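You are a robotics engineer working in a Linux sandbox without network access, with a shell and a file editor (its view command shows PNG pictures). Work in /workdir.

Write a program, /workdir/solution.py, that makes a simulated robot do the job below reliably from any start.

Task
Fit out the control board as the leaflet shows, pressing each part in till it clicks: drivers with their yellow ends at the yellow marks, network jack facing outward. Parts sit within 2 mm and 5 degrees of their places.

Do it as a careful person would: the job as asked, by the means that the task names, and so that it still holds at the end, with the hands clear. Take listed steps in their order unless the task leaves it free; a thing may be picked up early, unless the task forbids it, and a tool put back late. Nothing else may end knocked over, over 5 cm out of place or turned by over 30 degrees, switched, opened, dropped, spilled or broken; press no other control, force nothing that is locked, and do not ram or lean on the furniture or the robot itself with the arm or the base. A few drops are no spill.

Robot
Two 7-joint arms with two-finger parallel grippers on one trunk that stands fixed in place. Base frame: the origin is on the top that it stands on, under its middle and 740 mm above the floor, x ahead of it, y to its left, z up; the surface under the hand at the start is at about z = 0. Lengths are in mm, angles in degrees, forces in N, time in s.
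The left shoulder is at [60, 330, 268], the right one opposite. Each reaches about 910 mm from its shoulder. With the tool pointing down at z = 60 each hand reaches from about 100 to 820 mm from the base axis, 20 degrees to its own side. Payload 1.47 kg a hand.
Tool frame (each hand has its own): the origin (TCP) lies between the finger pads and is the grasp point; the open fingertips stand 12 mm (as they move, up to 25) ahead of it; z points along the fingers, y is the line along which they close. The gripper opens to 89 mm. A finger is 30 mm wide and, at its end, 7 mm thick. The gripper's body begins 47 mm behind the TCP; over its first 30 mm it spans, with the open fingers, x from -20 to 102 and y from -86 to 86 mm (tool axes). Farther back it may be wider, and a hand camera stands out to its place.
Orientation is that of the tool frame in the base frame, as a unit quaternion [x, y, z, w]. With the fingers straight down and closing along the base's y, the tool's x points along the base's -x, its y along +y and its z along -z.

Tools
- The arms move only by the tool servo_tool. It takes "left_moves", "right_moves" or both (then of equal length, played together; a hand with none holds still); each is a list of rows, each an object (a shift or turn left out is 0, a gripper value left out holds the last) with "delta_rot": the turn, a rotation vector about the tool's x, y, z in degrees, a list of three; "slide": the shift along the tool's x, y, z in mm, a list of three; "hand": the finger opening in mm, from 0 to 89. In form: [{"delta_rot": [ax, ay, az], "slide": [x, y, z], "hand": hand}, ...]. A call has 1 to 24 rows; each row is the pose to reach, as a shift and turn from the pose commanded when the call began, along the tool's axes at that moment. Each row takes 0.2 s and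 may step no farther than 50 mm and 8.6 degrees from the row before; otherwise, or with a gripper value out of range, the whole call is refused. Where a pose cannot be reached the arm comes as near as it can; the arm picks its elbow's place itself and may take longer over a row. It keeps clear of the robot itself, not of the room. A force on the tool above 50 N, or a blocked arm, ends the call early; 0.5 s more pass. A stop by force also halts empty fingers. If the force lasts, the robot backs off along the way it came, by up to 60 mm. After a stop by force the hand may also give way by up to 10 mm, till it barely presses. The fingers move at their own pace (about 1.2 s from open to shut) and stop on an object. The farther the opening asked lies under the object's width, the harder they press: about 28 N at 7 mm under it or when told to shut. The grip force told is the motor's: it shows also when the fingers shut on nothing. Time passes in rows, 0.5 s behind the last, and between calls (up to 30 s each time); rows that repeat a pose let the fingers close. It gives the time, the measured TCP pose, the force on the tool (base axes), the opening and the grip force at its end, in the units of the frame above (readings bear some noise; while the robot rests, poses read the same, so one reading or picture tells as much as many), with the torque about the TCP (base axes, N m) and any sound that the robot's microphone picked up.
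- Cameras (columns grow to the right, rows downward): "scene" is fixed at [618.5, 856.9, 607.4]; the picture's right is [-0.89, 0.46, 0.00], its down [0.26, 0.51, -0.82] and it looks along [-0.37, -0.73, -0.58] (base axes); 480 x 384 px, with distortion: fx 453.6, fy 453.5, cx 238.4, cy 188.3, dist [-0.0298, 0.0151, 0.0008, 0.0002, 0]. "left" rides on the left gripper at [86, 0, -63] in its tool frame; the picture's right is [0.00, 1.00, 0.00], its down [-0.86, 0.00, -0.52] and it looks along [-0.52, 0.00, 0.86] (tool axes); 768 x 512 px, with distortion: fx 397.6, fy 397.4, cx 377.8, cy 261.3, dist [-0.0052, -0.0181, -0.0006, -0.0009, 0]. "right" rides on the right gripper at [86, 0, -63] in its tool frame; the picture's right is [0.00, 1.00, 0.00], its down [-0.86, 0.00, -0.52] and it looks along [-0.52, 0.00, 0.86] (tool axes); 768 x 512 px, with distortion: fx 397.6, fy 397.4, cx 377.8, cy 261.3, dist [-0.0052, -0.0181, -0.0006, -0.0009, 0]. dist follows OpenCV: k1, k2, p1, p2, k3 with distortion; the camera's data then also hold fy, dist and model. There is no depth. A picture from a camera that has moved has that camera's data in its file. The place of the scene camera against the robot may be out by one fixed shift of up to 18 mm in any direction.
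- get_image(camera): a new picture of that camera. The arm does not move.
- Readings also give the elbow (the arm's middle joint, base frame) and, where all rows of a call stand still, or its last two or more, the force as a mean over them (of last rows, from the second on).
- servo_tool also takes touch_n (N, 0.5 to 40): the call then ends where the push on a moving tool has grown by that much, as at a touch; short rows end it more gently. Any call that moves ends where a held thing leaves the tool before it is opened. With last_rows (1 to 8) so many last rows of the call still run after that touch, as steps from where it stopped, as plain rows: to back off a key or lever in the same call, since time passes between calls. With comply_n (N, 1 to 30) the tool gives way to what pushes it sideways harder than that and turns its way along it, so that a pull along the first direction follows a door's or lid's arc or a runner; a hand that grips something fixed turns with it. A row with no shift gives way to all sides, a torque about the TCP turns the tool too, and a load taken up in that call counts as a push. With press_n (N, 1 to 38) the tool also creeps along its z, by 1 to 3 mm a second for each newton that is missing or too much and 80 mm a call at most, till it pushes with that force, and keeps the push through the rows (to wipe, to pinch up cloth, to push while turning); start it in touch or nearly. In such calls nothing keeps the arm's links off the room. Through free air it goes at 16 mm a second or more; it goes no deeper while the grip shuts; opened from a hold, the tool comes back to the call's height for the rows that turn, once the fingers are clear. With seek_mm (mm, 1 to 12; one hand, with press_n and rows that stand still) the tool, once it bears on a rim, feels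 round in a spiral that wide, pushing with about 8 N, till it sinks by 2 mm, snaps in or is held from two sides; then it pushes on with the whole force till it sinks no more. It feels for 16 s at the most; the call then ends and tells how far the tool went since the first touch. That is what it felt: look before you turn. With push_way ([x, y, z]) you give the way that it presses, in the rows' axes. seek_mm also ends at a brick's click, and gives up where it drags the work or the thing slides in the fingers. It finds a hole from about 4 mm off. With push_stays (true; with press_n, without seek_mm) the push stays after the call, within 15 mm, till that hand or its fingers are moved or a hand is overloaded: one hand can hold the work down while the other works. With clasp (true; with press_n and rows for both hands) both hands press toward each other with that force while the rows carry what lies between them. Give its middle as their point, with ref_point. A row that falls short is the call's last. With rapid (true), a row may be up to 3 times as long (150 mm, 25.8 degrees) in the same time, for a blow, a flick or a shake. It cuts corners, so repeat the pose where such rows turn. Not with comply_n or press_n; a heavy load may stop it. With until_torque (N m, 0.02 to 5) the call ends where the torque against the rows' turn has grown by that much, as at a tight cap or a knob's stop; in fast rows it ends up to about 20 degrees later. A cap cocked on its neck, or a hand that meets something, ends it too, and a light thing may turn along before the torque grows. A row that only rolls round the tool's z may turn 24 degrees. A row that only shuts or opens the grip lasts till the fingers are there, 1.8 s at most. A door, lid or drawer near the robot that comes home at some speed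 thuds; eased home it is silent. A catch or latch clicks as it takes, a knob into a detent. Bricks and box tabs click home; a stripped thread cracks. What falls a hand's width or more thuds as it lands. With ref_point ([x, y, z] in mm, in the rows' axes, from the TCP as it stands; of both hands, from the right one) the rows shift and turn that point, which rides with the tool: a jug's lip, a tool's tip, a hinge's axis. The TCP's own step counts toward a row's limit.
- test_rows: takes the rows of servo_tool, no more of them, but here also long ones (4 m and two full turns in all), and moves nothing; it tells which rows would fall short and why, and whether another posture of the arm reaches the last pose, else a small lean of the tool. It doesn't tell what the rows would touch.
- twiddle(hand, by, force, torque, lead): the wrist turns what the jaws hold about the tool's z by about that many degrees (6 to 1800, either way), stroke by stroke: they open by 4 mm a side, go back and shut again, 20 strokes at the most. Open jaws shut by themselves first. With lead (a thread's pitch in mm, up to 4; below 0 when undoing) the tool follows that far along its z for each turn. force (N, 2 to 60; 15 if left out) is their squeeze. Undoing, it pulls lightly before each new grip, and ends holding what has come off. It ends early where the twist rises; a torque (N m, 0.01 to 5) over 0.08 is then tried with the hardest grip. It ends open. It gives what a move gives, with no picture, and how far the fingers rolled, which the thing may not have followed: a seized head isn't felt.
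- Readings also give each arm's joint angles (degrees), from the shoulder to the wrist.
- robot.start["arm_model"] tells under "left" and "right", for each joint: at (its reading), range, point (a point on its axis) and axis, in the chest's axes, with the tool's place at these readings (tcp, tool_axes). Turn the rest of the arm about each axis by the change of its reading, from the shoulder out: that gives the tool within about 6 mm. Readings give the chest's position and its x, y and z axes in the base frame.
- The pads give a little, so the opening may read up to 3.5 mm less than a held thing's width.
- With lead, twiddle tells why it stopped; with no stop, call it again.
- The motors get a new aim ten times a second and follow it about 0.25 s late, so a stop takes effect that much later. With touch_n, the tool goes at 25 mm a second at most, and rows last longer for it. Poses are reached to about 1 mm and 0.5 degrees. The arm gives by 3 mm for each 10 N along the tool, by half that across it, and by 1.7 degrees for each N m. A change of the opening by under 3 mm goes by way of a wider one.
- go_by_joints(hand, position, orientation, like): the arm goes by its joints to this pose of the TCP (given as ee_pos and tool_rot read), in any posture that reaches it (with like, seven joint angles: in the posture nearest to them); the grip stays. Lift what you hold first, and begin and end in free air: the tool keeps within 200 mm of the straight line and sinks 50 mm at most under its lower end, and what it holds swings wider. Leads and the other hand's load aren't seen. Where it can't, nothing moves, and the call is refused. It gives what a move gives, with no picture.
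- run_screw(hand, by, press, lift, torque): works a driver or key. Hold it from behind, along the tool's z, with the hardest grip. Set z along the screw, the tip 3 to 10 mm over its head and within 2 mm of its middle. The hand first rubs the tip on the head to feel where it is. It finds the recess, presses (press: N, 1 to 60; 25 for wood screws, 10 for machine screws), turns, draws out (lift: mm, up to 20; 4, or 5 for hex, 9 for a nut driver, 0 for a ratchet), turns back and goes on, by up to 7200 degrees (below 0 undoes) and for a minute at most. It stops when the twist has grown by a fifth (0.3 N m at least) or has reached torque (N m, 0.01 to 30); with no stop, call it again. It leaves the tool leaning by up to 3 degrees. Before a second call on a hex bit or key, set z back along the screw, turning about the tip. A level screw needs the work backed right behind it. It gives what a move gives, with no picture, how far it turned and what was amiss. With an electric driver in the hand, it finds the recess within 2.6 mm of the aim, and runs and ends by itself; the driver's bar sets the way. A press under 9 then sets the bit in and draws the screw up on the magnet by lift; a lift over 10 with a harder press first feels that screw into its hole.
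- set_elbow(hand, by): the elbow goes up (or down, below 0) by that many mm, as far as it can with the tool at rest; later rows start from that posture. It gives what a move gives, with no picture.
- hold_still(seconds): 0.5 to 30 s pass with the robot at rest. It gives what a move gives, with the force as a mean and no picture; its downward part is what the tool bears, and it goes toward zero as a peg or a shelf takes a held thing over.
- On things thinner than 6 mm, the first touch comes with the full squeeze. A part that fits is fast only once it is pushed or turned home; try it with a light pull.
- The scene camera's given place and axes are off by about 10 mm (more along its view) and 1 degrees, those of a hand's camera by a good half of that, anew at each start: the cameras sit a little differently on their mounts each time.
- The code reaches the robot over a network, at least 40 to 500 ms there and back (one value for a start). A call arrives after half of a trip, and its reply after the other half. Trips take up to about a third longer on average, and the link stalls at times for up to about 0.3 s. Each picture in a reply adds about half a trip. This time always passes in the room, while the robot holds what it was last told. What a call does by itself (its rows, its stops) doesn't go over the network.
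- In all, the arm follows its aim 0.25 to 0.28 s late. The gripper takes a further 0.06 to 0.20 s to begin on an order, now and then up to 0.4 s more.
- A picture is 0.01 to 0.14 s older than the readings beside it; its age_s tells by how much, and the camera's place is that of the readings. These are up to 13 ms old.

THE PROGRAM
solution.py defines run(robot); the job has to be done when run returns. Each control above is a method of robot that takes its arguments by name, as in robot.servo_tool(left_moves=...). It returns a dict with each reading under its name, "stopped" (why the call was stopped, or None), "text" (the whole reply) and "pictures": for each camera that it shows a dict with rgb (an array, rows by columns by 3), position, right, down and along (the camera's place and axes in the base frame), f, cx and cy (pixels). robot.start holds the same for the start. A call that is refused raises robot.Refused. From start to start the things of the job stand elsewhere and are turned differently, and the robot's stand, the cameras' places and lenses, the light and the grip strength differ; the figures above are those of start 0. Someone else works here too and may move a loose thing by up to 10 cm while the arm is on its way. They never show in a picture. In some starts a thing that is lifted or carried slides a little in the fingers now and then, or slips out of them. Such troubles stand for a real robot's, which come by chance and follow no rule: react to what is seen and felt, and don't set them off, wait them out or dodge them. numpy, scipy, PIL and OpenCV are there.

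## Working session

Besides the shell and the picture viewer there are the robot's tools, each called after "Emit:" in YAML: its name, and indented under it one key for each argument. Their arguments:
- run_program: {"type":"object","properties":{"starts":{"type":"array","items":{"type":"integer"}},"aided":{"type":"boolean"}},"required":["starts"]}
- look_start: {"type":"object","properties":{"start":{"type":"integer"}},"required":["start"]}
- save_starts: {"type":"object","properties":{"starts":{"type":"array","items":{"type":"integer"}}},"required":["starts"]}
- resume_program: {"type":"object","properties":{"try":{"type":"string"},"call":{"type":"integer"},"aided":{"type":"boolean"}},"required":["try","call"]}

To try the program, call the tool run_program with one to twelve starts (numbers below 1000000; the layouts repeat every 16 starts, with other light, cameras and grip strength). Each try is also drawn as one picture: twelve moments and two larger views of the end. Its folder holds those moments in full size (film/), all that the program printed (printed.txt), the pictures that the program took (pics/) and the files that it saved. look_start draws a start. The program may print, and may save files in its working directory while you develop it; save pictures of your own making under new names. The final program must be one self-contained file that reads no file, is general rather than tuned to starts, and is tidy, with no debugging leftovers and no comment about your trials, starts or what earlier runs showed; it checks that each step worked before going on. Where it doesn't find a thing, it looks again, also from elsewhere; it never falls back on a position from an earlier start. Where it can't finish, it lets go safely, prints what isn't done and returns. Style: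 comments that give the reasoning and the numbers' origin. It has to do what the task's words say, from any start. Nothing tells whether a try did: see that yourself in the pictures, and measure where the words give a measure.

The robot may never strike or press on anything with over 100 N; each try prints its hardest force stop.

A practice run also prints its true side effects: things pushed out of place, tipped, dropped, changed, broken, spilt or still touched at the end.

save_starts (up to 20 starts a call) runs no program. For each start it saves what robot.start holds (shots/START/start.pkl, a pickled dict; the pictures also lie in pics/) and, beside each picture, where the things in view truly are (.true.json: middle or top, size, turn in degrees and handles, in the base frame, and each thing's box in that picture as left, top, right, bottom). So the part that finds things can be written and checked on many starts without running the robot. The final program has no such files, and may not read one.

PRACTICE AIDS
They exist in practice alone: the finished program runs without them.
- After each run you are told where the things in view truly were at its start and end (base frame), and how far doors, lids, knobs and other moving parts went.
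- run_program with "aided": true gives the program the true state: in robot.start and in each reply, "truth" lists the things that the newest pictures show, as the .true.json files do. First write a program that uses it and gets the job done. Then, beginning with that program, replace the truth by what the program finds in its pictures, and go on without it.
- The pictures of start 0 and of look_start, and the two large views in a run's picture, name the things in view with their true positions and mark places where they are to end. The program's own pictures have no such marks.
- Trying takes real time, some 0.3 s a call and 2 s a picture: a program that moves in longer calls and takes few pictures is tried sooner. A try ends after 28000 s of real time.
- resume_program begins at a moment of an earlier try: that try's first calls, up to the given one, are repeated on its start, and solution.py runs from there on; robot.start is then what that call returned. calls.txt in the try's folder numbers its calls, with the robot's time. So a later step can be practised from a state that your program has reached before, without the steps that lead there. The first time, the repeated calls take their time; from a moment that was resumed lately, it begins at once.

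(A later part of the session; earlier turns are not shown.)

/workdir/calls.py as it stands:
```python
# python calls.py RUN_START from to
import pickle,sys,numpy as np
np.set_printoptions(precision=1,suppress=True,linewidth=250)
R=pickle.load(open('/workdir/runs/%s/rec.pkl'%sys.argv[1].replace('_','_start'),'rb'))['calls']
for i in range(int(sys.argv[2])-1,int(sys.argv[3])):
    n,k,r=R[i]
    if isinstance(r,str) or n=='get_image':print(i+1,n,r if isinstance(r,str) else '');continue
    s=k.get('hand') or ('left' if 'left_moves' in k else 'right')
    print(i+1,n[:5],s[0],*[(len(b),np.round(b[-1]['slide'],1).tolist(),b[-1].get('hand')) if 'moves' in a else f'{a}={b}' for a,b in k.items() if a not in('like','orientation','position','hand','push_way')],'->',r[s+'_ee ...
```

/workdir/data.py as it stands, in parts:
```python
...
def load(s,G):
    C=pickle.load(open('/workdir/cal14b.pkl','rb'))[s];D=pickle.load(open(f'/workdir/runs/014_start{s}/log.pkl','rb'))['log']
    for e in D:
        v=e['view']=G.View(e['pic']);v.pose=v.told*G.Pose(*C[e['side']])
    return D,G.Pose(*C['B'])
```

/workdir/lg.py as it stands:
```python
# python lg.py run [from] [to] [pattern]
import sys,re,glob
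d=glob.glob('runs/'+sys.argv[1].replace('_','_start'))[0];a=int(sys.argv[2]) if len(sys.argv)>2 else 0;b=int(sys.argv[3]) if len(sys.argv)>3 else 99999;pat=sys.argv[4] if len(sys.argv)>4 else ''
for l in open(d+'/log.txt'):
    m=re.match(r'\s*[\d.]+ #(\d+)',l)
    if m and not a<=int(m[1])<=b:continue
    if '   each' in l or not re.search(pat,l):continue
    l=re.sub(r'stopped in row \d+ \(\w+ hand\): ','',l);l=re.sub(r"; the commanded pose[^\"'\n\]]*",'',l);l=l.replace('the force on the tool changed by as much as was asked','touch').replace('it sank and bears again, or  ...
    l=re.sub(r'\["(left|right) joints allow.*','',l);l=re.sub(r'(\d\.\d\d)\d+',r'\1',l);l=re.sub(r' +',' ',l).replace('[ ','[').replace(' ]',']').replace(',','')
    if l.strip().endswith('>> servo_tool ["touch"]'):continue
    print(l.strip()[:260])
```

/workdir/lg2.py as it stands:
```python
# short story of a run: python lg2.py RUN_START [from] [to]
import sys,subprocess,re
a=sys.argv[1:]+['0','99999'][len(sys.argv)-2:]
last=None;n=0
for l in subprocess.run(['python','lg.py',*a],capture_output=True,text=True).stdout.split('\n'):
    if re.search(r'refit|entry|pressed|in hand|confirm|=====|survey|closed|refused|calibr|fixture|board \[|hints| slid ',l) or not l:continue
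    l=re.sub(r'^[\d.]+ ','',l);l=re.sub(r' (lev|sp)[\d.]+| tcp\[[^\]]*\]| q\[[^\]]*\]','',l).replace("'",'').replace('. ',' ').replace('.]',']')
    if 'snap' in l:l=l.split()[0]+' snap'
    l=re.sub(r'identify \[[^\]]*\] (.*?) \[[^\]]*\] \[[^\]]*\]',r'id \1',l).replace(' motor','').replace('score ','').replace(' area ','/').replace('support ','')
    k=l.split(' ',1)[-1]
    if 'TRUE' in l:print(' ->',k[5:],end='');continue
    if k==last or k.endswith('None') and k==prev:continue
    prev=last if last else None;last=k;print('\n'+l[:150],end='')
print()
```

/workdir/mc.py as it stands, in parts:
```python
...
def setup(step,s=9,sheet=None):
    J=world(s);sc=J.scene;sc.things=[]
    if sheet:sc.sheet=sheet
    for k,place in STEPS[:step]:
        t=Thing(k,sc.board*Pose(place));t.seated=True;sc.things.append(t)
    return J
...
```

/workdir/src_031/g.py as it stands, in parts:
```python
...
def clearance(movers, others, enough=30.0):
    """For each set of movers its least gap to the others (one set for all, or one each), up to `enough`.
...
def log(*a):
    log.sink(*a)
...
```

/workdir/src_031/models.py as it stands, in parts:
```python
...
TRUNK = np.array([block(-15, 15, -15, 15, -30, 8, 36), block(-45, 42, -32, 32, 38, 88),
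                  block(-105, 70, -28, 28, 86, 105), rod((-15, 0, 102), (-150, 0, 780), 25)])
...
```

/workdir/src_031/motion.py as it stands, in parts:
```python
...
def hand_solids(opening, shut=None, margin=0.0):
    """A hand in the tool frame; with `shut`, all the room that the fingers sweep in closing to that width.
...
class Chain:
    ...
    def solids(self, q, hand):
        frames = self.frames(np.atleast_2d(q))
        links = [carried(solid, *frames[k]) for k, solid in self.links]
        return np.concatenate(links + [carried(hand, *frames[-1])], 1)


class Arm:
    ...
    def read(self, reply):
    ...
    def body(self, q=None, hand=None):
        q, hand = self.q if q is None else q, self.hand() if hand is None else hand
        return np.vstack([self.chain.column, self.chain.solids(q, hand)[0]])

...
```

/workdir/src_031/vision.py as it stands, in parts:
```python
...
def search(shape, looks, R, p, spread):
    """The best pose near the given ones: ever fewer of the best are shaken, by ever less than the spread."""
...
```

```bash
cd /workdir && python lg2.py 031_48 560 900 | cut -c1-170 | head -70; python calls.py 031_48 860 875 | cut -c1-330
```

```text
#577 >> servo_tool [the left tool went since the first touch: [-0.8 0.7 0.0]]
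#591 >> servo_tool [the left tool went since the first touch: [1.0 1.5 0.0]]
#604 >> servo_tool [the left tool went since the first touch: [-0.7 0.2 0.0]]
#607 TROUBLE the blue fuse does not click in
#617 id blue fuse 181/304 0.79 -> found blue fuse [396.0 93.0 10.0] off 0.6 tilt 180/180 yaw 30/30
#617 plan blue fuse (7.0 r c2.2 w0.8 a26 b4.4 tilt15  l c2.0 w4.7 a182 b9.7 tilt0 )
#666 snap
#669 plan red fuse (7.8 r c2.7 w18.4 a14 b3.0 tilt0  l c2.7 w4.7 a128 b6.5 tilt0 )
#702 STRESS drop red fuse [-15.2 -30.64 47.19]
#703 TROUBLE the red fuse slipped out
#709 id red driver 52/84 0.47 -> REJECTED network module [341.0 243.0 29.0] off 10.3 tilt 0/0 yaw -135/0
#713 id red fuse 677/576 0.92 -> found red fuse [283.0 291.0 2.0] off 0.4 tilt 88/88 yaw -116/-117
#713 plan red fuse (8.7 r c3.5 w18.4 a14 b3.0 tilt0  l c2.7 w4.7 a128 b6.5 tilt0 )
#753 snap
#758 plan fuse cover (2.6 l c0.9 w27.5 a420 b13.5 tilt0  l c1.7 w27.5 a420 b13.5 tilt0 )
#766 STRESS drop fuse cover [31.86 -65.52 47.29]
#767 TROUBLE the fuse cover slipped out
#771 nothing at [284.88 243.97 15]
#777 id fuse cover 1804/2311 0.72 -> found fuse cover [173.0 219.0 13.0] off 0.6 tilt 0/0 yaw 166/-14
#777 plan fuse cover (2.8 r c0.7 w27.5 a420 b13.5 tilt0  r c2.2 w27.5 a420 b13.5 tilt0 )
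#798 snap
#806 id terminal block 520/602 0.85 -> found terminal block [72.0 107.0 11.0] off 1.0 tilt 0/0 yaw -111/-112
#806 plan terminal block (2.9 r c0.9 w12.8 a160 b10.3 tilt7  r c2.0 w12.8 a160 b10.3 tilt7 )
#815 STRESS drop terminal block [17.41 -59.44 57.55]
#816 TROUBLE the terminal block slipped out
#820 nothing at [299.65 249.45 11]
#824 id terminal block 538/638 0.87 -> found terminal block [323.0 33.0 11.0] off 0.8 tilt 0/0 yaw 110/110
#824 plan terminal block (2.1 r c0.7 w12.8 a168 b10.3 tilt0  r c1.4 w12.8 a168 b10.3 tilt0 )
#847 snap
#857 id terminal block 678/760 0.65 -> found terminal block [133.0 347.0 7.0] off 1.0 tilt 90/90 yaw -122/-118
#857 plan terminal block (11.8 r c7.3 w15.8 a14 b2.3 tilt25  l c1.9 w12.8 a104 b6.2 tilt0 )
#857 shift terminal block r c5.5 w15.8 a74 b6.1 tilt35 r c1.6 w15.8 a74 b6.1 tilt35
#863 >> servo_tool ["right hand out of reach approached as far as the arm can: row 7 (row 7: the arm would meet the robots body; short by 7.0 mm and 1
#863 TROUBLE the right hand did not arrive: it fell short
#863 plan terminal block (11.8 r c7.3 w15.8 a14 b2.3 tilt25  l c1.9 w12.8 a104 b6.2 tilt0 )
#863 shift terminal block r c5.5 w15.8 a74 b6.1 tilt35 r c1.6 w15.8 a74 b6.1 tilt35
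#865 >> servo_tool ["right hand out of reach approached as far as the arm can: row 1 (row 1: the arm would meet the robots body; short by 7.0 mm and 1
#865 TROUBLE the right hand did not arrive: it fell short
#865 plan terminal block (11.8 r c7.3 w15.8 a14 b2.3 tilt25  l c1.9 w12.8 a104 b6.2 tilt0 )
#865 shift terminal block r c5.5 w15.8 a74 b6.1 tilt35 r c1.6 w15.8 a74 b6.1 tilt35
#867 >> servo_tool ["right hand out of reach approached as far as the arm can: row 1 (row 1: the arm would meet the robots body; short by 7.0 mm and 1
#867 TROUBLE the right hand did not arrive: it fell short
#867 plan terminal block (11.8 r c7.3 w15.8 a14 b2.3 tilt25  l c1.9 w12.8 a104 b6.2 tilt0 )
#867 shift terminal block r c5.5 w15.8 a74 b6.1 tilt35 r c1.6 w15.8 a74 b6.1 tilt35
#869 >> servo_tool ["right hand out of reach approached as far as the arm can: row 1 (row 1: the arm would meet the robots body; short by 6.0 mm and 1
#869 TROUBLE the right hand did not arrive: it fell short
#869 plan terminal block (11.8 r c7.3 w15.8 a14 b2.3 tilt25  l c1.9 w12.8 a104 b6.2 tilt0 )
#869 shift terminal block r c5.5 w15.8 a74 b6.1 tilt35 r c1.6 w15.8 a74 b6.1 tilt35
#871 >> servo_tool ["right hand out of reach approached as far as the arm can: row 1 (row 1: the arm would meet the robots body; short by 6.0 mm and 1
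#871 TROUBLE the right hand did not arrive: it fell short
#871 plan terminal block (11.8 r c7.3 w15.8 a14 b2.3 tilt25  l c1.9 w12.8 a104 b6.2 tilt0 )
#871 shift terminal block r c5.5 w15.8 a74 b6.1 tilt35 r c1.6 w15.8 a74 b6.1 tilt35
#873 >> servo_tool ["right hand out of reach approached as far as the arm can: row 1 (row 1: the arm would meet the robots body; short by 6.0 mm and 1
#873 TROUBLE the right hand did not arrive: it fell short
#873 plan terminal block (11.8 r c7.3 w15.8 a14 b2.3 tilt25  l c1.9 w12.8 a104 b6.2 tilt0 )
#873 shift terminal block r c5.5 w15.8 a74 b6.1 tilt35 r c1.6 w15.8 a74 b6.1 tilt35
#875 >> servo_tool ["right hand out of reach approached as far as the arm can: row 1 (row 1: the arm would meet the robots body; short by 6.0 mm and 1
#875 TROUBLE the right hand did not arrive: it fell short
#875 plan terminal block (11.8 r c7.3 w15.8 a14 b2.3 tilt25  l c1.9 w12.8 a104 b6.2 tilt0 )
#875 shift terminal block r c5.5 w15.8 a74 b6.1 tilt35 r c1.6 w15.8 a74 b6.1 tilt35
#877 >> servo_tool ["right hand out of reach approached as far as the arm can: row 1 (row 1: the arm would meet the robots body; short by 6.0 mm and 1
#877 TROUBLE the right hand did not arrive: it fell short
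#877 plan terminal block (11.8 r c7.3 w15.8 a14 b2.3 tilt25  l c1.9 w12.8 a104 b6.2 tilt0 )
#877 shift terminal block r c5.5 w15.8 a74 b6.1 tilt35 r c1.6 w15.8 a74 b6.1 tilt35
#879 >> servo_tool ["right hand out of reach approached as far as the arm can: row 1 (row 1: the arm would meet the robots body; short by 5.0 mm and 1
#879 TROUBLE the right hand did not arrive: it fell short
#879 plan terminal block (11.8 r c7.3 w15.8 a14 b2.3 tilt25  l c1.9 w12.8 a104 b6.2 tilt0 )
#879 shift terminal block r c5.5 w15.8 a74 b6.1 tilt35 r c1.6 w15.8 a74 b6.1 tilt35
#881 >> servo_tool ["right hand out of reach approached as far as the arm can: row 1 (row 1: the arm would meet the robots body; short by 5.0 mm and 1
860 go_by r -> [294.9, 114.9, 304.0] F [0.4, -0.2, 0.3] 22.9 [ 48   4   5 102  22  75  36] 
861 go_by_joints it found no way there; nothing moved
862 servo r (24, [-2.3, -139.9, 216.1], None) -> [210.4, 292.8, 140.1] F [0.3, 0.2, -0.6] 22.9 [61 36  7 87 35 59 66] 
863 servo r (7, [-3.3, -10.3, 80.8], None) -> [175.4, 322.5, 80.9] F [0.0, 0.6, -0.2] 22.9 [65 45  7 83 37 54 74] 
864 go_by_joints it found no way there; nothing moved
865 servo r (1, [-0.2, -2.2, 7.7], None) -> [176.3, 323.3, 79.8] F [0.0, 0.3, 0.0] 22.9 [65 45  7 82 37 54 74] 
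866 go_by_joints it found no way there; nothing moved
867 servo r (1, [-1.2, -1.1, 7.0], None) -> [174.9, 323.8, 80.0] F [-0.5, -0.3, 0.0] 22.9 [65 45  7 83 37 54 74] 
868 go_by_joints it found no way there; nothing moved
869 servo r (1, [0.1, -1.3, 6.3], None) -> [175.5, 324.3, 79.0] F [0.2, 0.9, 0.1] 22.9 [65 45  7 83 37 53 75] 
870 go_by_joints it found no way there; nothing moved
871 servo r (1, [-0.7, -0.6, 5.7], None) -> [175.6, 324.3, 78.9] F [0.1, -0.4, -0.6] 22.9 [65 45  7 83 37 53 75] 
872 go_by_joints it found no way there; nothing moved
873 servo r (1, [-0.8, -0.5, 5.6], None) -> [175.6, 324.3, 79.0] F [-0.2, -0.5, 0.2] 22.9 [65 45  7 83 37 53 75] 
874 go_by_joints it found no way there; nothing moved
875 servo r (1, [-0.8, -0.5, 5.7], None) -> [175.6, 324.3, 79.0] F [-0.2, -0.7, -0.6] 22.9 [65 45  7 83 37 53 75] 
```

```bash
cd /workdir && cat replay.py state.py resume.py tp.py mc.py sub.py
```

```text
# python replay.py runs/018_start0 : feeds the recorded replies to the present code in src
import sys;sys.path[:0]=['/workdir/src','/workdir']
from dev import *
class End(BaseException):pass
class Replay:
    class Refused(Exception):pass
    def __init__(s,d,stop=None):
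        s.d=d;import glob;s.files=sorted(glob.glob(d+'/pics/*.png'),key=lambda f:int(f.split('/')[-1].split('_')[0]))[3:];s.k=0;s.truth=None;R=pickle.load(open(d+'/rec.pkl','rb'));s.calls=R['calls'];s.n=0;s.t=0;s.start=s.fill(R['start'],0);s.stop=stop or len(s.calls)
    def fill(s,r,n):
        r=dict(r);P={}
        for k,v in r['pictures'].items():
            if n:f=s.files[s.k];s.k+=1;assert k in f
            else:f=f'{s.d}/pics/000_{k}.png'
            P[k]=dict(v,rgb=cv2.imread(f)[...,::-1].copy());s.file=f
        r['pictures']=P;return r
    def __getattr__(s,name):
        def call(**k):
            if s.n>=s.stop:raise End('end')
            m,kk,r=s.calls[s.n]
            if m!=name or set(k)!=set(kk):raise End(f'diverged at {s.n}: {name} {list(k)} for {m} {list(kk)}')
            s.n+=1
            if isinstance(r,str):raise s.Refused(r)
            s.t=r.get('time',s.t);s.truth=r.get('truth') if name=='get_image' else s.truth;return s.fill(r,s.n)
        return call
def replay(d,stop=None,quiet=0):
    import job;R=Replay(d,stop);job.log.sink=lambda *a:R.n>=quiet and print('%6.1f #%d'%(R.t,R.n),*a);J=job.Job(R)
    try:J.work()
    except End as e:print(e)
    return J
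if __name__=='__main__':replay(sys.argv[1],quiet=int(sys.argv[2]) if len(sys.argv)>2 else 0)
# python state.py RUN_START call [srcdir] : saves what the program knew after that call, for resuming there
import sys;sys.path[:0]=['/workdir']
from replay import *
sys.path.insert(0,'/workdir/'+(sys.argv[3] if len(sys.argv)>3 else 'src_'+sys.argv[1][:3]))
d='runs/'+sys.argv[1].replace('_','_start');n=int(sys.argv[2]);J=replay(d,n,9999);f=f'v/{sys.argv[1]}_{n}'
save_state(J,f+'.state');pickle.dump(J.robot.start,open(f+'.start','wb'))
print(f,'resume at call',sum(not isinstance(c[2],str) for c in J.robot.calls[:n]),[(t.kind.name,t.middle.round()) for t in J.scene.loose()])
# python resume.py STATE [code file] : solution.py that goes on from a saved state
import sys,os
os.system('python build.py dev');s=open('solution.py').read()
body=open(sys.argv[2]).read() if len(sys.argv)>2 else 'def go(J):\n    J.lookout.get_bearings=J.clear_board=lambda:0;J.work();J.finish()\n'
s+=body+f'\ndef _run(robot):go(dev.load_state(globals(),robot,"/workdir/v/{sys.argv[1]}.state"))\n'
open('solution.py','w').write(s)
# offline planner test on true layouts
import sys;sys.path[:0]=['/workdir/src','/workdir']
from dev import *
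from job import *
from lay import layout
LAB=pickle.load(open('/workdir/lab.pkl','rb'))
NM={'blue motor driver':BLUE_DRIVER,'red motor driver':RED_DRIVER,'blue fuse':BLUE_FUSE,'red fuse':RED_FUSE,'network module':NETWORK_MODULE,'terminal block':TERMINAL_BLOCK,'fuse cover':FUSE_COVER}
def world(s):
    class R:start=pickle.load(open(f'/workdir/shots/{s}/start.pkl','rb'))
    J=Job(R);sc=J.scene;T=layout(s)
    sc.board=Pose([282.7,148.7,15.6] if s in(5,7,11,13) else [353.5,219.5,15.6],turn([0,0,-135]))
    for t in T:
        P=Pose([*t['centre'][:2],0],turn([0,0,t['yaw']]))
        if 'leaflet' in t['name']:sc.sheet=P*LEANING
        elif 'rack' in t['name']:sc.rack=P
        elif t['name'] in NM:
            k=NM[t['name']];L=[Pose(p,R_) for n,p,R_,ids,q in LAB.get(s,[]) if n==t['name'] and apart(Pose(p,R_)(k.shape.middle),np.array(t['centre']))<8]
            if t['tilt']>10:
                P=L[-1] if L else Pose([*t['centre'][:2],laid(k.shape,turn([0,90,0]))[1]],P.R@laid(k.shape,turn([0,90,0]))[0])*Pose(-k.shape.middle)
            else:P.p[2]=max(t['foot_top_z'][0],0)
            sc.things.append(Thing(k,P))
    for a in J.arms:a.q=a.parking
    return J
if __name__=='__main__':
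  for s in eval(sys.argv[1]):
    J=world(s);sc=J.scene;print('== start',s)
    for k,place in STEPS:
        T=[t for t in sc.loose() if t.kind is k]
        if not T:continue
        seat=sc.board*Pose(place);t0=time.time();msg=[];log.sink=lambda *a:msg.append(a)
        p=J.planner.fitting(T[0],seat)
        if not p:J.planner.shifting(T[0])
        if len(sys.argv)>2 or not p or msg[0][2][0]>(5.5):print(T[0].middle.round(),'%.1fs'%(time.time()-t0),*[str(m).replace('  ',' ').replace('. ',' ').replace("'",'') for m in msg],p and p[1].arm is not p[2].arm and [np.degrees(q).round().astype(int) for q in next(J.planner.meetings(p[1],p[2],T[0]))[1:]])
        T[0].pose=seat;T[0].seated=True
# Monte Carlo: a part dropped near or on the board at its own step
from tp import *
def setup(step,s=9,sheet=None):
    J=world(s);sc=J.scene;sc.things=[]
    if sheet:sc.sheet=sheet
    for k,place in STEPS[:step]:
        t=Thing(k,sc.board*Pose(place));t.seated=True;sc.things.append(t)
    return J
def drop(J,kind,rng):
    sc=J.scene;sh=kind.shape;fine=sc.obstacles(fine=True)
    while True:
        R,h=rests(sh)[rng.integers(len(rests(sh)))]
        if abs(R[2]).max()<0.8:continue
        if kind in(BLUE_FUSE,RED_FUSE) and abs(R[2,0])<.9:continue
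        xy=rng.uniform((-130,-85),(130,85));lvl=15.6 if (abs(xy)<(84,48)).all() else 7.2 if (abs(xy)<(98,54)).all() else 0
        p=sc.board([*xy,0]);p[2]=lvl+h+0.05
        P=Pose(p,turn([0,0,rng.uniform(0,360)])@R)*Pose(-sh.middle)
        if clearance(placed(sh.solids,P)[None],fine,1.0)[0]>0:return P
def level(sc,t):
    xy=sc.board.inv()(t.middle)[:2];lv=15.6 if (abs(xy)<(87.8,51.8)).all() and t.floor>15 else 7.2 if (abs(xy)<(102,58)).all() and t.floor>7 else 0
    t.pose=t.pose.moved(UP*(lv+.05-t.floor))
    out=sc.board.R@(np.r_[np.sign(xy)*(abs(xy)/(102,58)==(abs(xy)/(102,58)).max()),0])
    for _ in range(40):
        if clearance(placed(t.shape.solids,t.pose)[None],placed(BOARD.solids[:2],sc.board),1.)[0]>0:break
        t.pose=t.pose.moved(out*.5)
def decide(J,t,seat):
    path=''
    for _ in range(5):
        picks=J.planner.picks(t)
        if J.planner.shifting(t) or (picks and J.planner.fitting(t,seat)):return path+'ok'
        h=J.planner.nudging(t)
        if not h:return path+'NONE'
        path+='d' if h.grasp.area else 'p';t.pose=t.pose.moved(h.way);level(J.scene,t)
    return path+'NONE'
if __name__=='__main__':
    log.sink=lambda *a:0
    for step in eval(sys.argv[1]):
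        C=Counter();t0=time.time()
        for n in range(int(sys.argv[2])):
            rng=np.random.default_rng(step*1000+n);J=setup(step,[9,5,10,3][n%4]);k,place=STEPS[step]
            t=Thing(k,drop(J,k,rng));J.scene.things.append(t);b=J.scene.board.inv()*t.pose;r=decide(J,t,J.scene.board*Pose(place));C[r]+=1
            if 'NONE' in r:print('  ',step,n,r,k.name,b(k.shape.middle).round(),'up',b.R[2].round(1),'z',b.R[:,2].round(1),'end',J.scene.board.inv()(t.middle).round(),flush=True)
        print(step,k.name,dict(C),'%.0fs'%(time.time()-t0),flush=True)
def sub(f,a,b):
    p=f'/workdir/src/{f}.py';s=open(p).read();assert s.count(a)==1,(f,a,s.count(a));open(p,'w').write(s.replace(a,b))
def between(f,a,z,b):
    p=f'/workdir/src/{f}.py';s=open(p).read();assert s.count(a)==1,(f,a);i=s.index(a);j=s.index(z,i);open(p,'w').write(s[:i]+b+s[j:])
```

```bash
cd /workdir && cat src/models.py; sed -n 1,217p src/g.py | grep -n "^def \|^class \|    def " 
```

```text
from g import *

# ---------------------------------------------------------------------------------------------------------------------
# The things of the job. Their sizes are measured from close photos, to about 0.3 mm for the parts and sockets.
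# ---------------------------------------------------------------------------------------------------------------------

MATERIALS = (UNKNOWN, TABLE, PCB, PLATE, BLACK, RACK, SHINY, MIRROR,
             PAPER, SMOKE, YELLOW, GREEN, NAVY, BLUE, SKY, RED) = range(16)


def box(material, x, y, width, length, z0, z1, sharp=True):
    """A piece of a shape; `sharp` tells whether its edges show well enough to be fitted."""
    return material, sharp, block(x - width / 2, x + width / 2, y - length / 2, y + length / 2, z0, z1)


class Shape:
    """A thing made of boxes; `step` is the spacing of the samples by which it is compared with photos."""

    def __init__(self, boxes, step):
        self.material, self.sharp, self.solids = (np.array(column) for column in zip(*boxes))
        self.step = step
        self.lo, self.hi = self.solids[:, :3] - self.solids[:, 12:15], self.solids[:, :3] + self.solids[:, 12:15]
        self.corners = np.concatenate([np.where(pick, self.hi, self.lo) for pick in product((0, 1), repeat=3)])
        self.bulk = block(*np.c_[self.lo.min(0), self.hi.max(0)].ravel())
        self.middle, self.radius = self.bulk[:3], np.linalg.norm(self.bulk[12:15])

    @staticmethod
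    def spaced(lo, hi, step):
        """The middles and the length of equal pieces about a step long."""
        n = max(1, round((hi - lo) / step))
        return lo + (np.arange(n) + 0.5) * (hi - lo) / n, (hi - lo) / n

    @cached_property
    def edges(self):
        """Pieces of the edges: their middles and half their run."""
        middles, halves = [], []
        for lo, hi in zip(self.lo[self.sharp], self.hi[self.sharp]):
            for axis in np.flatnonzero(hi - lo > 2):
                places, length = self.spaced(lo[axis], hi[axis], self.step)
                for place, pick in product(places, product((0, 1), repeat=2)):
                    middles.append(np.where(np.insert(pick, axis, 0), hi, lo))
                    middles[-1][axis] = place
                    halves.append(np.eye(3)[axis] * length / 2)
        # Where two boxes share an edge, to within half a millimetre, it counts once.
        _, first = np.unique(np.round(np.array(middles) * 2.1), axis=0, return_index=True)
        return np.array(middles)[first], np.array(halves)[first]

    @cached_property
    def skin(self):
        """Patches of the outer surface: their middles, their normals (as long as their area) and their materials."""
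        patches = []
        for lo, hi, material in zip(self.lo, self.hi, self.material):
            for axis, side in product(range(3), (-1, 1)):
                (first, a), (second, b) = (self.spaced(lo[k], hi[k], 0.7 * self.step) for k in range(3) if k != axis)
                level = (hi if side > 0 else lo)[axis] + 0.02 * side
                patches += [(*np.insert(place, axis, level), *np.eye(3)[axis] * side * a * b, material)
                            for place in product(first, second) if a * b > 0.5]
        patches = np.array(patches)
        buried = ((patches[:, None, :3] > self.lo) & (patches[:, None, :3] < self.hi)).all(2).any(1)
        patches = patches[~buried & (patches[:, 6] != UNKNOWN)]
        return patches[:, :3], patches[:, 3:6], patches[:, 6].astype(int)


# A part's origin is under its middle, at the tips of its pins, and in its seat its axes are the board's. The end
# that the task speaks of (a driver's yellow end, the jack's mouth, a terminal's wire holes) faces -y.

def driver(colour):
    """Circuit board, yellow end, heat sink with five fins, and two headers with their pins."""
    return Shape([box(SHINY, 0, 0, 15.3, 20.4, 8.5, 10), box(YELLOW, 0, -7.85, 13.9, 4.3, 10, 14),
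                  box(colour, 0, 2.65, 14, 14.1, 10, 11.5, False)]
                 + [box(colour, x, 2.65, 1.2, 14.1, 10, 21.7) for x in np.linspace(-6.4, 6.4, 5)]
                 + [box(BLACK, x, 0, 2.5, 20.4, 6, 8.5, False) for x in (-6.35, 6.35)]
                 + [box(UNKNOWN, x, 0, 0.7, 18.4, 0, 6, False) for x in (-6.35, 6.35)], 3.5)


def fuse(colour):
    """Body, head and two blades."""
    return Shape([box(colour, 0, 0, 4, 18.4, 6.7, 17), box(colour, 0, 0, 4.7, 19, 17, 19)]
                 + [box(SHINY, 0, y, 0.8, 5.2, 0, 6.7) for y in (-4.65, 4.65)], 2.6)


# Circuit board, jack (whose walls mirror their surroundings) with its black back, and two headers with their pins.
NETWORK = Shape([box(NAVY, 0, 0, 24, 26, 8.5, 10), box(MIRROR, 0, -2.5, 15.7, 20.9, 10, 23.4),
                 box(BLACK, 0, 7.9, 12, 0.2, 12, 20.8)]
                + [box(BLACK, x, 0, 2.5, 15.3, 6, 8.5, False) for x in (-10, 10)]
                + [box(UNKNOWN, x, 0, 0.7, 13.4, 0, 6, False) for x in (-10, 10)], 3.5)
# Body, plug, two wire holes and two screws.
TERMINAL = Shape([box(GREEN, 0, 0, 15.8, 12.7, 7.8, 21.6), box(GREEN, 0, -0.2, 14.4, 7, 0, 7.8)]
                 + [box(BLACK, x, -6, 4, 0.8, 10.6, 15.4) for x in (-3.8, 3.8)]
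                 + [box(SHINY, x, 1, 3.8, 3.8, 21, 21.9) for x in (-3.8, 3.8)], 3)
# The cover is found as a plain box; its roof and walls tell which side is up.
COVER = Shape([box(SMOKE, 0, 0, 35.6, 27.5, 0, 25.7)], 4.5)
HOLLOW_COVER = Shape([box(SMOKE, 0, 0, 35.6, 27.5, 24.2, 25.7)]
                     + [box(SMOKE, x, 0, 1.5, 27.5, 0, 25.7) for x in (-17.05, 17.05)]
                     + [box(SMOKE, 0, y, 35.6, 1.5, 0, 25.7) for y in (-13, 13)], 4.5)

# The board's origin is the middle of its PCB's top, this high over the bench; +y points to the row of drivers.
PCB_TOP = 15.6
BOARD = Shape([box(PCB, 0, 0, 175.6, 103.7, -1.6, 0), box(PLATE, 0, 0, 204, 116, -PCB_TOP, -8.4),
               box(BLACK, -58, -27.9, 30.7, 22.8, 0, 9.1),  # fuse holder
               box(BLACK, -8, -25.9, 25.5, 18, 0, 8.4),  # network socket
               box(BLACK, 65, 0, 14.2, 14.2, 0, 0.45)]  # processor
              + [box(GREEN, x, -34, 19.8, 11.9, 0, 8.9) for x in (34, 64)]  # terminal sockets
              + [box(SHINY, x, y, 8, 8, 0, 10.5, False) for x in (62, 74) for y in (20, 33)]  # capacitors
              + [box(SHINY, x, y, 6, 6, 0, 2.5, False) for x in (-83, 83) for y in (-47, 47)]  # the PCB's screws
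              + [box(SHINY, x, y, 7, 7, -8.4, -6, False) for x in (-95, 95) for y in (-48, 48)]  # the plate's screws
              + [piece for x in (-57, -27, 3, 33) for piece in (  # driver sockets, yellow marks and motor plugs
                  box(BLACK, x, 23.9, 17.9, 24, 0, 8.3), box(YELLOW, x, 9.6, 18.1, 4.1, 0, 0.1),
                  box(SHINY, x, 46.15, 12.5, 4.8, 0, 6.6))], 6)

# The leaflet (an A3 sheet) leans on an easel; it and the rack for the parts are only to be kept clear of.
SHEET = Shape([box(PAPER, 0, 0.5, 420, 1, 0, 297)], 24)
LEANING = Pose([0, -96, 5.4], turn([-29.6, 0, 0]))
EASEL = np.array([block(-211, 211, -97, 97, 0, 5), block(-211, 211, -40, 97, 0, 90), block(-211, 211, 10, 97, 0, 180)])
PARTS_RACK = Shape([box(RACK, 0, 0, 91.6, 95.6, 0, 12.8)], 12)
# The bench and the wall behind it, from the point under the board, which is screwed to the bench.
BENCH, WALL = block(-560, 900, -370, 400, -100, 0), block(-900, 900, 400, 500, 0, 1500)
# The robot's middle post with its foot, in the base frame.
TRUNK = np.array([block(-15, 15, -15, 15, -30, 8, 36), block(-45, 42, -32, 32, 38, 88),
                  block(-105, 70, -28, 28, 86, 105), rod((-15, 0, 102), (-150, 0, 780), 25)])


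class Kind:
    """A sort of part. `either_way`: it fits half a turn round as well. `twin`: a turn after which it looks almost
    the same but would not fit; `inner` is then the shape that tells the two apart."""

    def __init__(self, name, shape, either_way=False, twin=None, inner=None):
        self.name, self.shape, self.inner = name, shape, inner or shape
        self.turns = [Pose(), HALF_TURN] if either_way else [Pose()]
        self.twin = twin and Pose(shape.middle, turn(twin)) * Pose(-shape.middle)


BLUE_DRIVER, RED_DRIVER = Kind('blue driver', driver(BLUE)), Kind('red driver', driver(RED))
BLUE_FUSE, RED_FUSE = Kind('blue fuse', fuse(SKY), either_way=True), Kind('red fuse', fuse(RED), either_way=True)
NETWORK_MODULE = Kind('network module', NETWORK)
FUSE_COVER = Kind('fuse cover', COVER, either_way=True, twin=(180, 0, 0), inner=HOLLOW_COVER)
TERMINAL_BLOCK = Kind('terminal block', TERMINAL, twin=(0, 0, 180))

# The leaflet's steps in their order, each with its part's seat in the board's frame: the middle of the socket, and
# the height of the pins' tips once they are home.
STEPS = [(BLUE_DRIVER, (-57, 24, 2.4)), (BLUE_DRIVER, (-27, 24, 2.4)), (BLUE_DRIVER, (3, 24, 2.4)),
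         (RED_DRIVER, (33, 24, 2.4)), (NETWORK_MODULE, (-8, -26, 2.4)),
         (BLUE_FUSE, (-48, -28, 2.9)), (RED_FUSE, (-68, -28, 2.9)), (FUSE_COVER, (-58, -28, 0)),
         (TERMINAL_BLOCK, (34, -34, 1.4)), (TERMINAL_BLOCK, (64, -34, 1.4))]
31:def unit(v):
36:def apart(a, b):
41:def turn(vector):
45:def yaws(angles):
49:class Pose:
52:    def __init__(self, p=(0, 0, 0), R=np.eye(3)):
55:    def __mul__(self, other):
58:    def __call__(self, points):
61:    def inv(self):
64:    def moved(self, change):
68:    def since(self, other):
79:def block(x0, x1, y0, y1, z0, z1, radius=0.0):
84:def rod(a, b, radius):
89:def carried(solids, R, p):
100:def placed(solids, pose):
104:def shifted(solids, shifts):
109:def tops(solids):
113:def clearance(movers, others, enough=30.0):
145:def cast(solids, origin, rays):
169:def hidden(points, eye, solids):
173:def undistort(lens, pixels):
181:class View:
184:    def __init__(self, picture, mount=Pose()):
193:    def project(self, points):
202:    def rays(self, pixels):
205:    def on_level(self, pixels, z):
209:    def inside(self, pixels, margin=0):
214:def log(*a):
```

```bash
cd /workdir && grep -h -o "the arm would meet[^;]*;" runs/0[12]*/log.txt runs/03*/log.txt | sort | uniq -c; grep -l "would meet" runs/*/log.txt; cat > d48.py <<'E'
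from mc import *
import glob
log.sink=lambda *a:0
J=setup(9,0)
for f in sorted(glob.glob('runs/0[23]*/rec.pkl')):
    R=pickle.load(open(f,'rb'))['calls'];last=None;mins=[]
    for i,(n,k,r) in enumerate(R):
        if isinstance(r,dict) and 'left_joint angles' in r:
            q={s:np.radians(r[s+'_joint angles']) for s in('left','right')}
            if 'would meet' in r['text']:
                a=J.arms[0 if 'left_moves' in k else 1];S=a.chain.solids(q[a.side],hand_solids(round(r[a.side+'_grip_width'])))[0];O=np.vstack([a.other.body(q[a.other.side]),TRUNK])
                G=np.array([[clearance(s[None,None],o[None],80.)[0] for o in O] for s in S]);ij=np.unravel_index(G.argmin(),G.shape)
                x=(f[5:16],a.side,np.round(r[a.side+'_ee_pos'],-1).tolist(),ij)
                if x!=last:print(i+1,x,G.min().round(),np.degrees(q[a.other.side]).round(),G.min(1).round())
                last=x
E
python d48.py | cut -c1-260
```

```text
     44 the arm would meet the other arm;
     22 the arm would meet the robot's body;
runs/020_start10/log.txt
runs/025_start20/log.txt
runs/027_start50/log.txt
runs/029_start50/log.txt
runs/031_start48/log.txt
374 ('020_start10', 'right', [140.0, 230.0, 70.0], (5, 2)) 12.0 [ 37.   4. -95.  90.   4.  90.  -3.] [80. 80. 80. 36. 25. 12. 49. 53. 57. 51. 55. 58. 58. 61. 20. 14. 80. 80.]
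268 ('025_start20', 'right', [190.0, 270.0, 50.0], (4, 2)) 26.0 [ 39. -10. -86.  90. -10.  91.   8.] [80. 80. 80. 39. 26. 29. 47. 48. 51. 80. 80. 80. 30. 80. 31. 77. 75. 77.]
278 ('025_start20', 'right', [190.0, 280.0, 50.0], (12, 0)) 31.0 [ 39. -10. -86.  90. -10.  91.   8.] [80. 80. 80. 64. 47. 47. 50. 50. 53. 80. 80. 80. 31. 80. 36. 80. 66. 80.]
287 ('025_start20', 'right', [190.0, 280.0, 50.0], (4, 2)) 20.0 [ 39. -10. -86.  90. -10.  91.   8.] [80. 80. 80. 29. 20. 23. 50. 50. 54. 80. 80. 80. 27. 80. 24. 71. 80. 79.]
150 ('027_start50', 'left', [400.0, 430.0, 170.0], (1, 7)) -9.0 [ 72.  33.   0.  98. -27.  26.  69.] [63. -9. 31. 43. 80. 80. 80. 80. 80. 80. 80. 80. 80. 80. 80. 80. 80. 80.]
153 ('027_start50', 'right', [280.0, 310.0, 140.0], (5, 3)) -15.0 [ 21.  36. -49.  98.  19. 111. -69.] [ 80.  80.  80.  31.  45. -15.  80.  80.  80.  80.  80.  80.  80.  80.  33.  76.  64.  80.]
154 ('027_start50', 'left', [400.0, 430.0, 170.0], (1, 7)) -16.0 [ 72.  32.   1.  98. -26.  28.  68.] [ 63. -16.  23.  34.  80.  80.  80.  80.  80.  80.  80.  80.  80.  80.  80.  80.  80.  80.]
156 ('027_start50', 'right', [280.0, 310.0, 140.0], (5, 3)) -16.0 [ 20.  36. -49.  97.  19. 112. -69.] [ 80.  80.  80.  31.  45. -16.  80.  80.  80.  80.  80.  80.  80.  80.  32.  75.  66.  80.]
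157 ('027_start50', 'left', [400.0, 430.0, 170.0], (1, 7)) -16.0 [ 72.  32.   1.  98. -26.  28.  68.] [ 63. -16.  23.  34.  80.  80.  80.  80.  80.  80.  80.  80.  80.  80.  80.  80.  80.  80.]
159 ('027_start50', 'right', [280.0, 310.0, 140.0], (5, 3)) -16.0 [ 20.  36. -49.  97.  19. 112. -69.] [ 80.  80.  80.  31.  45. -16.  80.  80.  80.  80.  80.  80.  80.  80.  32.  75.  66.  80.]
160 ('027_start50', 'left', [400.0, 430.0, 170.0], (1, 7)) -16.0 [ 72.  32.   1.  98. -26.  28.  68.] [ 63. -16.  23.  34.  80.  80.  80.  80.  80.  80.  80.  80.  80.  80.  80.  80.  80.  80.]
162 ('027_start50', 'right', [280.0, 310.0, 140.0], (5, 3)) -16.0 [ 20.  36. -49.  97.  19. 112. -69.] [ 80.  80.  80.  31.  45. -16.  80.  80.  80.  80.  80.  80.  80.  80.  32.  75.  66.  80.]
163 ('027_start50', 'left', [400.0, 430.0, 170.0], (1, 7)) -16.0 [ 72.  32.   1.  98. -26.  28.  68.] [ 63. -16.  23.  34.  80.  80.  80.  80.  80.  80.  80.  80.  80.  80.  80.  80.  80.  80.]
165 ('027_start50', 'right', [280.0, 310.0, 140.0], (5, 3)) -16.0 [ 20.  36. -49.  97.  19. 112. -69.] [ 80.  80.  80.  31.  45. -16.  80.  80.  80.  80.  80.  80.  80.  80.  32.  75.  66.  80.]
166 ('027_start50', 'left', [400.0, 430.0, 170.0], (1, 7)) -16.0 [ 72.  32.   1.  98. -26.  28.  68.] [ 63. -16.  23.  34.  80.  80.  80.  80.  80.  80.  80.  80.  80.  80.  80.  80.  80.  80.]
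168 ('027_start50', 'right', [280.0, 310.0, 140.0], (5, 3)) -16.0 [ 20.  36. -49.  97.  19. 112. -69.] [ 80.  80.  80.  31.  45. -16.  80.  80.  80.  80.  80.  80.  80.  80.  32.  75.  66.  80.]
169 ('027_start50', 'left', [400.0, 430.0, 170.0], (1, 7)) -16.0 [ 72.  32.   1.  98. -26.  28.  68.] [ 63. -16.  23.  34.  80.  80.  80.  80.  80.  80.  80.  80.  80.  80.  80.  80.  80.  80.]
171 ('027_start50', 'right', [280.0, 310.0, 140.0], (5, 3)) -16.0 [ 20.  36. -49.  97.  19. 112. -69.] [ 80.  80.  80.  31.  45. -16.  80.  80.  80.  80.  80.  80.  80.  80.  32.  75.  66.  80.]
172 ('027_start50', 'left', [400.0, 430.0, 170.0], (1, 7)) -16.0 [ 72.  32.   1.  98. -26.  28.  68.] [ 63. -16.  23.  34.  80.  80.  80.  80.  80.  80.  80.  80.  80.  80.  80.  80.  80.  80.]
174 ('027_start50', 'right', [280.0, 310.0, 140.0], (5, 3)) -16.0 [ 20.  36. -49.  97.  19. 112. -69.] [ 80.  80.  80.  31.  45. -16.  80.  80.  80.  80.  80.  80.  80.  80.  32.  75.  66.  80.]
175 ('027_start50', 'left', [400.0, 430.0, 170.0], (1, 7)) -16.0 [ 72.  32.   1.  98. -26.  28.  68.] [ 63. -16.  23.  34.  80.  80.  80.  80.  80.  80.  80.  80.  80.  80.  80.  80.  80.  80.]
177 ('027_start50', 'right', [280.0, 310.0, 140.0], (5, 3)) -16.0 [ 20.  36. -49.  97.  19. 112. -69.] [ 80.  80.  80.  31.  45. -16.  80.  80.  80.  80.  80.  80.  80.  80.  32.  75.  66.  80.]
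178 ('027_start50', 'left', [400.0, 430.0, 170.0], (1, 7)) -16.0 [ 72.  32.   1.  98. -26.  28.  68.] [ 63. -16.  23.  34.  80.  80.  80.  80.  80.  80.  80.  80.  80.  80.  80.  80.  80.  80.]
180 ('027_start50', 'right', [280.0, 310.0, 140.0], (5, 3)) -16.0 [ 20.  36. -49.  97.  19. 112. -69.] [ 80.  80.  80.  31.  45. -16.  80.  80.  80.  80.  80.  80.  80.  80.  32.  75.  66.  80.]
181 ('027_start50', 'left', [400.0, 430.0, 170.0], (1, 7)) -16.0 [ 72.  32.   1.  98. -26.  28.  68.] [ 63. -16.  23.  34.  80.  80.  80.  80.  80.  80.  80.  80.  80.  80.  80.  80.  80.  80.]
183 ('027_start50', 'right', [280.0, 310.0, 140.0], (5, 3)) -16.0 [ 20.  36. -49.  97.  19. 112. -69.] [ 80.  80.  80.  31.  45. -16.  80.  80.  80.  80.  80.  80.  80.  80.  32.  75.  66.  80.]
184 ('027_start50', 'left', [400.0, 430.0, 170.0], (1, 7)) -16.0 [ 72.  32.   1.  98. -26.  28.  68.] [ 63. -16.  23.  34.  80.  80.  80.  80.  80.  80.  80.  80.  80.  80.  80.  80.  80.  80.]
186 ('027_start50', 'right', [280.0, 310.0, 140.0], (5, 3)) -16.0 [ 20.  36. -49.  97.  19. 112. -69.] [ 80.  80.  80.  31.  45. -16.  80.  80.  80.  80.  80.  80.  80.  80.  32.  75.  66.  80.]
187 ('027_start50', 'left', [400.0, 430.0, 170.0], (1, 7)) -16.0 [ 72.  32.   1.  98. -26.  28.  68.] [ 63. -16.  23.  34.  80.  80.  80.  80.  80.  80.  80.  80.  80.  80.  80.  80.  80.  80.]
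189 ('027_start50', 'right', [280.0, 310.0, 140.0], (5, 3)) -16.0 [ 20.  36. -49.  97.  19. 112. -69.] [ 80.  80.  80.  31.  45. -16.  80.  80.  80.  80.  80.  80.  80.  80.  32.  75.  66.  80.]
190 ('027_start50', 'left', [400.0, 430.0, 170.0], (1, 7)) -16.0 [ 72.  32.   1.  98. -26.  28.  68.] [ 63. -16.  23.  34.  80.  80.  80.  80.  80.  80.  80.  80.  80.  80.  80.  80.  80.  80.]
192 ('027_start50', 'right', [280.0, 310.0, 140.0], (5, 3)) -16.0 [ 20.  36. -49.  97.  19. 112. -69.] [ 80.  80.  80.  31.  45. -16.  80.  80.  80.  80.  80.  80.  80.  80.  32.  75.  66.  80.]
193 ('027_start50', 'left', [400.0, 430.0, 170.0], (1, 7)) -16.0 [ 72.  32.   1.  98. -26.  28.  68.] [ 63. -16.  23.  34.  80.  80.  80.  80.  80.  80.  80.  80.  80.  80.  80.  80.  80.  80.]
195 ('027_start50', 'right', [280.0, 310.0, 140.0], (5, 3)) -16.0 [ 20.  36. -49.  97.  19. 112. -69.] [ 80.  80.  80.  31.  45. -16.  80.  80.  80.  80.  80.  80.  80.  80.  32.  75.  66.  80.]
196 ('027_start50', 'left', [400.0, 430.0, 170.0], (1, 7)) -16.0 [ 72.  32.   1.  98. -26.  28.  68.] [ 63. -16.  23.  34.  80.  80.  80.  80.  80.  80.  80.  80.  80.  80.  80.  80.  80.  80.]
198 ('027_start50', 'right', [280.0, 310.0, 140.0], (5, 3)) -16.0 [ 20.  36. -49.  97.  19. 112. -69.] [ 80.  80.  80.  31.  45. -16.  80.  80.  80.  80.  80.  80.  80.  80.  32.  75.  66.  80.]
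199 ('027_start50', 'left', [400.0, 430.0, 170.0], (1, 7)) -16.0 [ 72.  32.   1.  98. -26.  28.  68.] [ 63. -16.  23.  34.  80.  80.  80.  80.  80.  80.  80.  80.  80.  80.  80.  80.  80.  80.]
201 ('027_start50', 'right', [280.0, 310.0, 140.0], (5, 3)) -16.0 [ 20.  36. -49.  97.  19. 112. -69.] [ 80.  80.  80.  31.  45. -16.  80.  80.  80.  80.  80.  80.  80.  80.  32.  75.  66.  80.]
202 ('027_start50', 'left', [400.0, 430.0, 170.0], (1, 7)) -16.0 [ 72.  32.   1.  98. -26.  28.  68.] [ 63. -16.  23.  34.  80.  80.  80.  80.  80.  80.  80.  80.  80.  80.  80.  80.  80.  80.]
204 ('027_start50', 'right', [280.0, 310.0, 140.0], (5, 3)) -16.0 [ 20.  36. -49.  97.  19. 112. -69.] [ 80.  80.  80.  31.  45. -16.  80.  80.  80.  80.  80.  80.  80.  80.  32.  75.  66.  80.]
205 ('027_start50', 'right', [280.0, 310.0, 130.0], (5, 3)) -15.0 [ 20.  36. -49.  97.  19. 112. -69.] [ 80.  80.  80.  32.  48. -15.  80.  80.  80.  80.  80.  80.  80.  80.  33.  77.  65.  80.]
207 ('027_start50', 'right', [280.0, 310.0, 140.0], (5, 3)) -16.0 [ 20.  36. -49.  97.  19. 112. -69.] [ 80.  80.  80.  33.  46. -16.  80.  80.  80.  80.  80.  80.  80.  80.  30.  74.  68.  80.]
2 ('029_start50', 'left', [400.0, 420.0, 160.0], (1, 7)) -16.0 [ 72.  33.   0.  98. -27.  26.  69.] [ 61. -16.  26.  37.  80.  80.  80.  80.  80.  80.  80.  80.  80.  79.  80.  80.  80.  80.]
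3 ('029_start50', 'right', [280.0, 310.0, 120.0], (5, 3)) -16.0 [ 23.  37. -51.  98.  20. 112. -71.] [ 80.  80.  80.  28.  43. -16.  80.  80.  80.  80.  80.  80.  80.  80.  37.  80.  54.  80.]
863 ('031_start48', 'right', [180.0, 320.0, 80.0], (9, 0)) 32.0 [ 39. -10. -87.  90. -10.  91.   7.] [80. 80. 80. 80. 80. 80. 46. 49. 53. 32. 34. 38. 68. 50. 55. 54. 80. 80.]
867 ('031_start48', 'right', [170.0, 320.0, 80.0], (9, 0)) 31.0 [ 39. -10. -87.  90. -10.  91.   7.] [80. 80. 80. 80. 80. 80. 46. 48. 52. 31. 33. 37. 67. 49. 54. 53. 80. 80.]
869 ('031_start48', 'right', [180.0, 320.0, 80.0], (9, 0)) 30.0 [ 39. -10. -87.  90. -10.  91.   7.] [80. 80. 80. 80. 80. 80. 46. 48. 52. 30. 32. 36. 67. 49. 53. 52. 80. 80.]
```

```bash
cd /workdir && cat > d49.py <<'E'
import re,glob,pickle,numpy as np
for f in sorted(glob.glob('runs/02[5-7]_*/log.txt')+glob.glob('runs/031_*/log.txt')):
    L=open(f).read().split('\n');R=pickle.load(open(f.replace('log.txt','rec.pkl'),'rb'))['calls'];kind=None
    for i,l in enumerate(L):
        m=re.search(r'===== (.*?) \(',l)
        if m:kind=m[1]
        m=re.search(r'#(\d+) TROUBLE .*(left the tool|slipped out)',l)
        if m and 'STRESS' not in L[i-1]:
            n=int(m[1]);k=n-1
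            while R[k][0]=='get_image' or isinstance(R[k][2],str):k-=1
            name,a,r=R[k];side=a.get('hand') or ('left' if 'left_moves' in a else 'right')
            j=k-1
            while R[j][0]=='get_image' or isinstance(R[j][2],str):j-=1
            p=np.array(r[side+'_ee_pos']);p0=np.array(R[j][2][side+'_ee_pos'])
            nx=next((re.search(r'#(\d+) identify \[[^\]]*\] %s \[([^\]]*)\]'%kind,x) for x in L[i:] if re.search(r'identify \[[^\]]*\] %s \['%kind,x)),None)
            e=np.array(nx[2].split(),float) if nx else np.zeros(3)
            print(f[5:16],n,kind.ljust(14),name[:5],p0.round().astype(int),p.round().astype(int),'->',e.round().astype(int),'d %.0f'%np.linalg.norm((e-p)[:2]),nx and int(nx[1])-n)
E
python d49.py
```

```text
025_start23 71 blue driver    go_by [428 436  82] [400 277  95] -> [304 319   0] d 105 8
025_start23 334 terminal block go_by [242   0  81] [217 119  98] -> [228  91  16] d 30 6
025_start25 78 blue driver    go_by [335 394  81] [378 291  94] -> [338 338   8] d 62 8
026_start35 58 blue driver    go_by [510 339  80] [440 263  96] -> [454 416   0] d 154 8
026_start35 73 blue driver    servo [453 407  48] [453 407  80] -> [450 387  16] d 20 8
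026_start35 205 network module go_by [358 548  80] [391 371  94] -> [316 456  16] d 113 8
026_start35 373 red fuse       go_by [183  21  76] [ 77 134  78] -> [134 149   2] d 59 8
026_start42 50 blue driver    go_by [645 242  80] [638 242  84] -> [659 322   0] d 83 8
026_start42 397 terminal block go_by [422  66  81] [385 130 102] -> [408  94   0] d 43 8
027_start50 65 blue driver    go_by [276 301  80] [380 230  98] -> [365 206  24] d 28 6
027_start53 182 blue fuse      servo [190 166  55] [191 166  88] -> [ 57 267  11] d 168 10
027_start57 160 blue fuse      servo [430 191  49] [430 192 105] -> [428 199   2] d 7 4
027_start59 124 red driver     go_by [335  85  81] [276 108  99] -> [239 115  24] d 38 17
031_start50 331 network module go_by [506 395  82] [489 338  97] -> [430 471  16] d 146 20
031_start50 401 blue fuse      go_by [412  55  71] [211 136  92] -> [104 -24   2] d 192 11
031_start50 579 red fuse       go_by [-22 128 102] [-84 108 206] -> [-24 132   2] d 64 9
031_start51 61 blue driver    servo [405 248  99] [403 249  71] -> [389 334  11] d 86 9
031_start57 320 network module go_by [108 197 190] [245 262 220] -> [-20 339  25] d 276 218
```

```bash
cd /workdir && cat > d49.py <<'E'
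import re,glob,pickle,numpy as np
out=[]
for f in sorted(glob.glob('runs/027_*/log.txt')+glob.glob('runs/031_*/log.txt')):
    L=open(f).read().split('\n');R=pickle.load(open(f.replace('log.txt','rec.pkl'),'rb'))['calls']
    for l in L:
        m=re.search(r'#(\d+) closed (\w+)',l)
        if m:
            n=int(m[1]);r=R[n-1][2];a,b=np.array(r['left_ee_pos']),np.array(r['right_ee_pos'])
            if np.linalg.norm(a-b)<70:
                s=m[2];k=n;Z=[];t0=r['time'];t=t0
                while k<len(R) and R[k][0]!='get_image':
                    if isinstance(R[k][2],dict) and R[k][1].get('hand')==s:Z.append(R[k][2][s+'_ee_pos'][2]);t=R[k][2]['time']
                    k+=1
                out.append((*((a+b)/2).round().astype(int),len(Z),round(max(Z,default=0)),round(t-t0)))
print(len(out));print(' '.join('(%d,%d,%d|%d %d %ds)'%o for o in sorted(out)))
E
python d49.py
```

```text
76
(-63,153,111|3 545 13s) (-57,115,84|3 350 27s) (-55,160,114|4 545 18s) (-40,153,116|3 170 19s) (-38,148,117|3 142 19s) (-36,132,88|3 545 14s) (-36,137,88|4 545 15s) (-34,134,83|3 545 13s) (-29,132,92|2 123 20s) (-23,139,96|2 144 14s) (-23,168,121|2 170 12s) (-21,126,115|2 174 15s) (-1,158,134|3 174 21s) (2,131,106|2 206 13s) (2,134,106|4 545 13s) (2,134,107|4 545 13s) (3,133,83|5 220 24s) (4,160,110|1 392 9s) (6,134,93|4 545 15s) (19,150,91|3 218 12s) (21,170,121|3 167 20s) (30,114,85|4 545 19s) (33,149,108|1 100 16s) (44,130,107|4 545 18s) (48,106,105|4 242 24s) (49,128,86|4 545 14s) (51,133,87|1 99 14s) (51,134,83|4 545 15s) (51,134,86|4 545 16s) (51,178,85|3 222 12s) (52,136,87|1 101 13s) (52,178,85|3 220 12s) (59,156,114|4 357 14s) (61,180,82|3 141 21s) (63,174,82|3 142 19s) (67,219,86|3 126 14s) (68,219,109|3 167 17s) (73,156,84|3 329 13s) (85,115,134|2 137 16s) (92,154,130|2 143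 15s) (105,179,80|2 138 14s) (132,172,102|1 100 9s) (149,200,98|3 140 10s) (233,344,88|3 123 18s) (242,332,89|4 141 14s) (242,334,89|5 141 19s) (244,-54,92|1 103 13s) (246,-54,92|2 125 18s) (250,280,87|2 125 14s) (298,330,81|3 116 14s) (317,354,106|1 100 9s) (330,372,109|1 102 8s) (334,372,88|3 123 24s) (337,367,88|1 102 12s) (347,344,110|1 100 9s) (354,386,86|1 100 8s) (355,347,109|1 101 9s) (356,397,84|3 118 15s) (359,395,90|1 101 12s) (414,323,148|1 101 9s) (417,118,105|1 98 9s) (420,288,111|2 110 12s) (437,300,112|1 101 10s) (455,190,84|4 392 20s) (462,155,84|4 391 18s) (482,130,101|1 101 7s) (505,330,81|2 98 16s) (531,234,85|2 109 13s) (546,249,84|2 101 13s) (546,250,84|2 101 12s) (547,250,83|1 101 10s) (547,291,85|2 122 17s) (548,244,86|2 123 13s) (568,270,84|2 101 12s) (568,270,85|1 101 9s) (568,271,84|2 125 15s)
```

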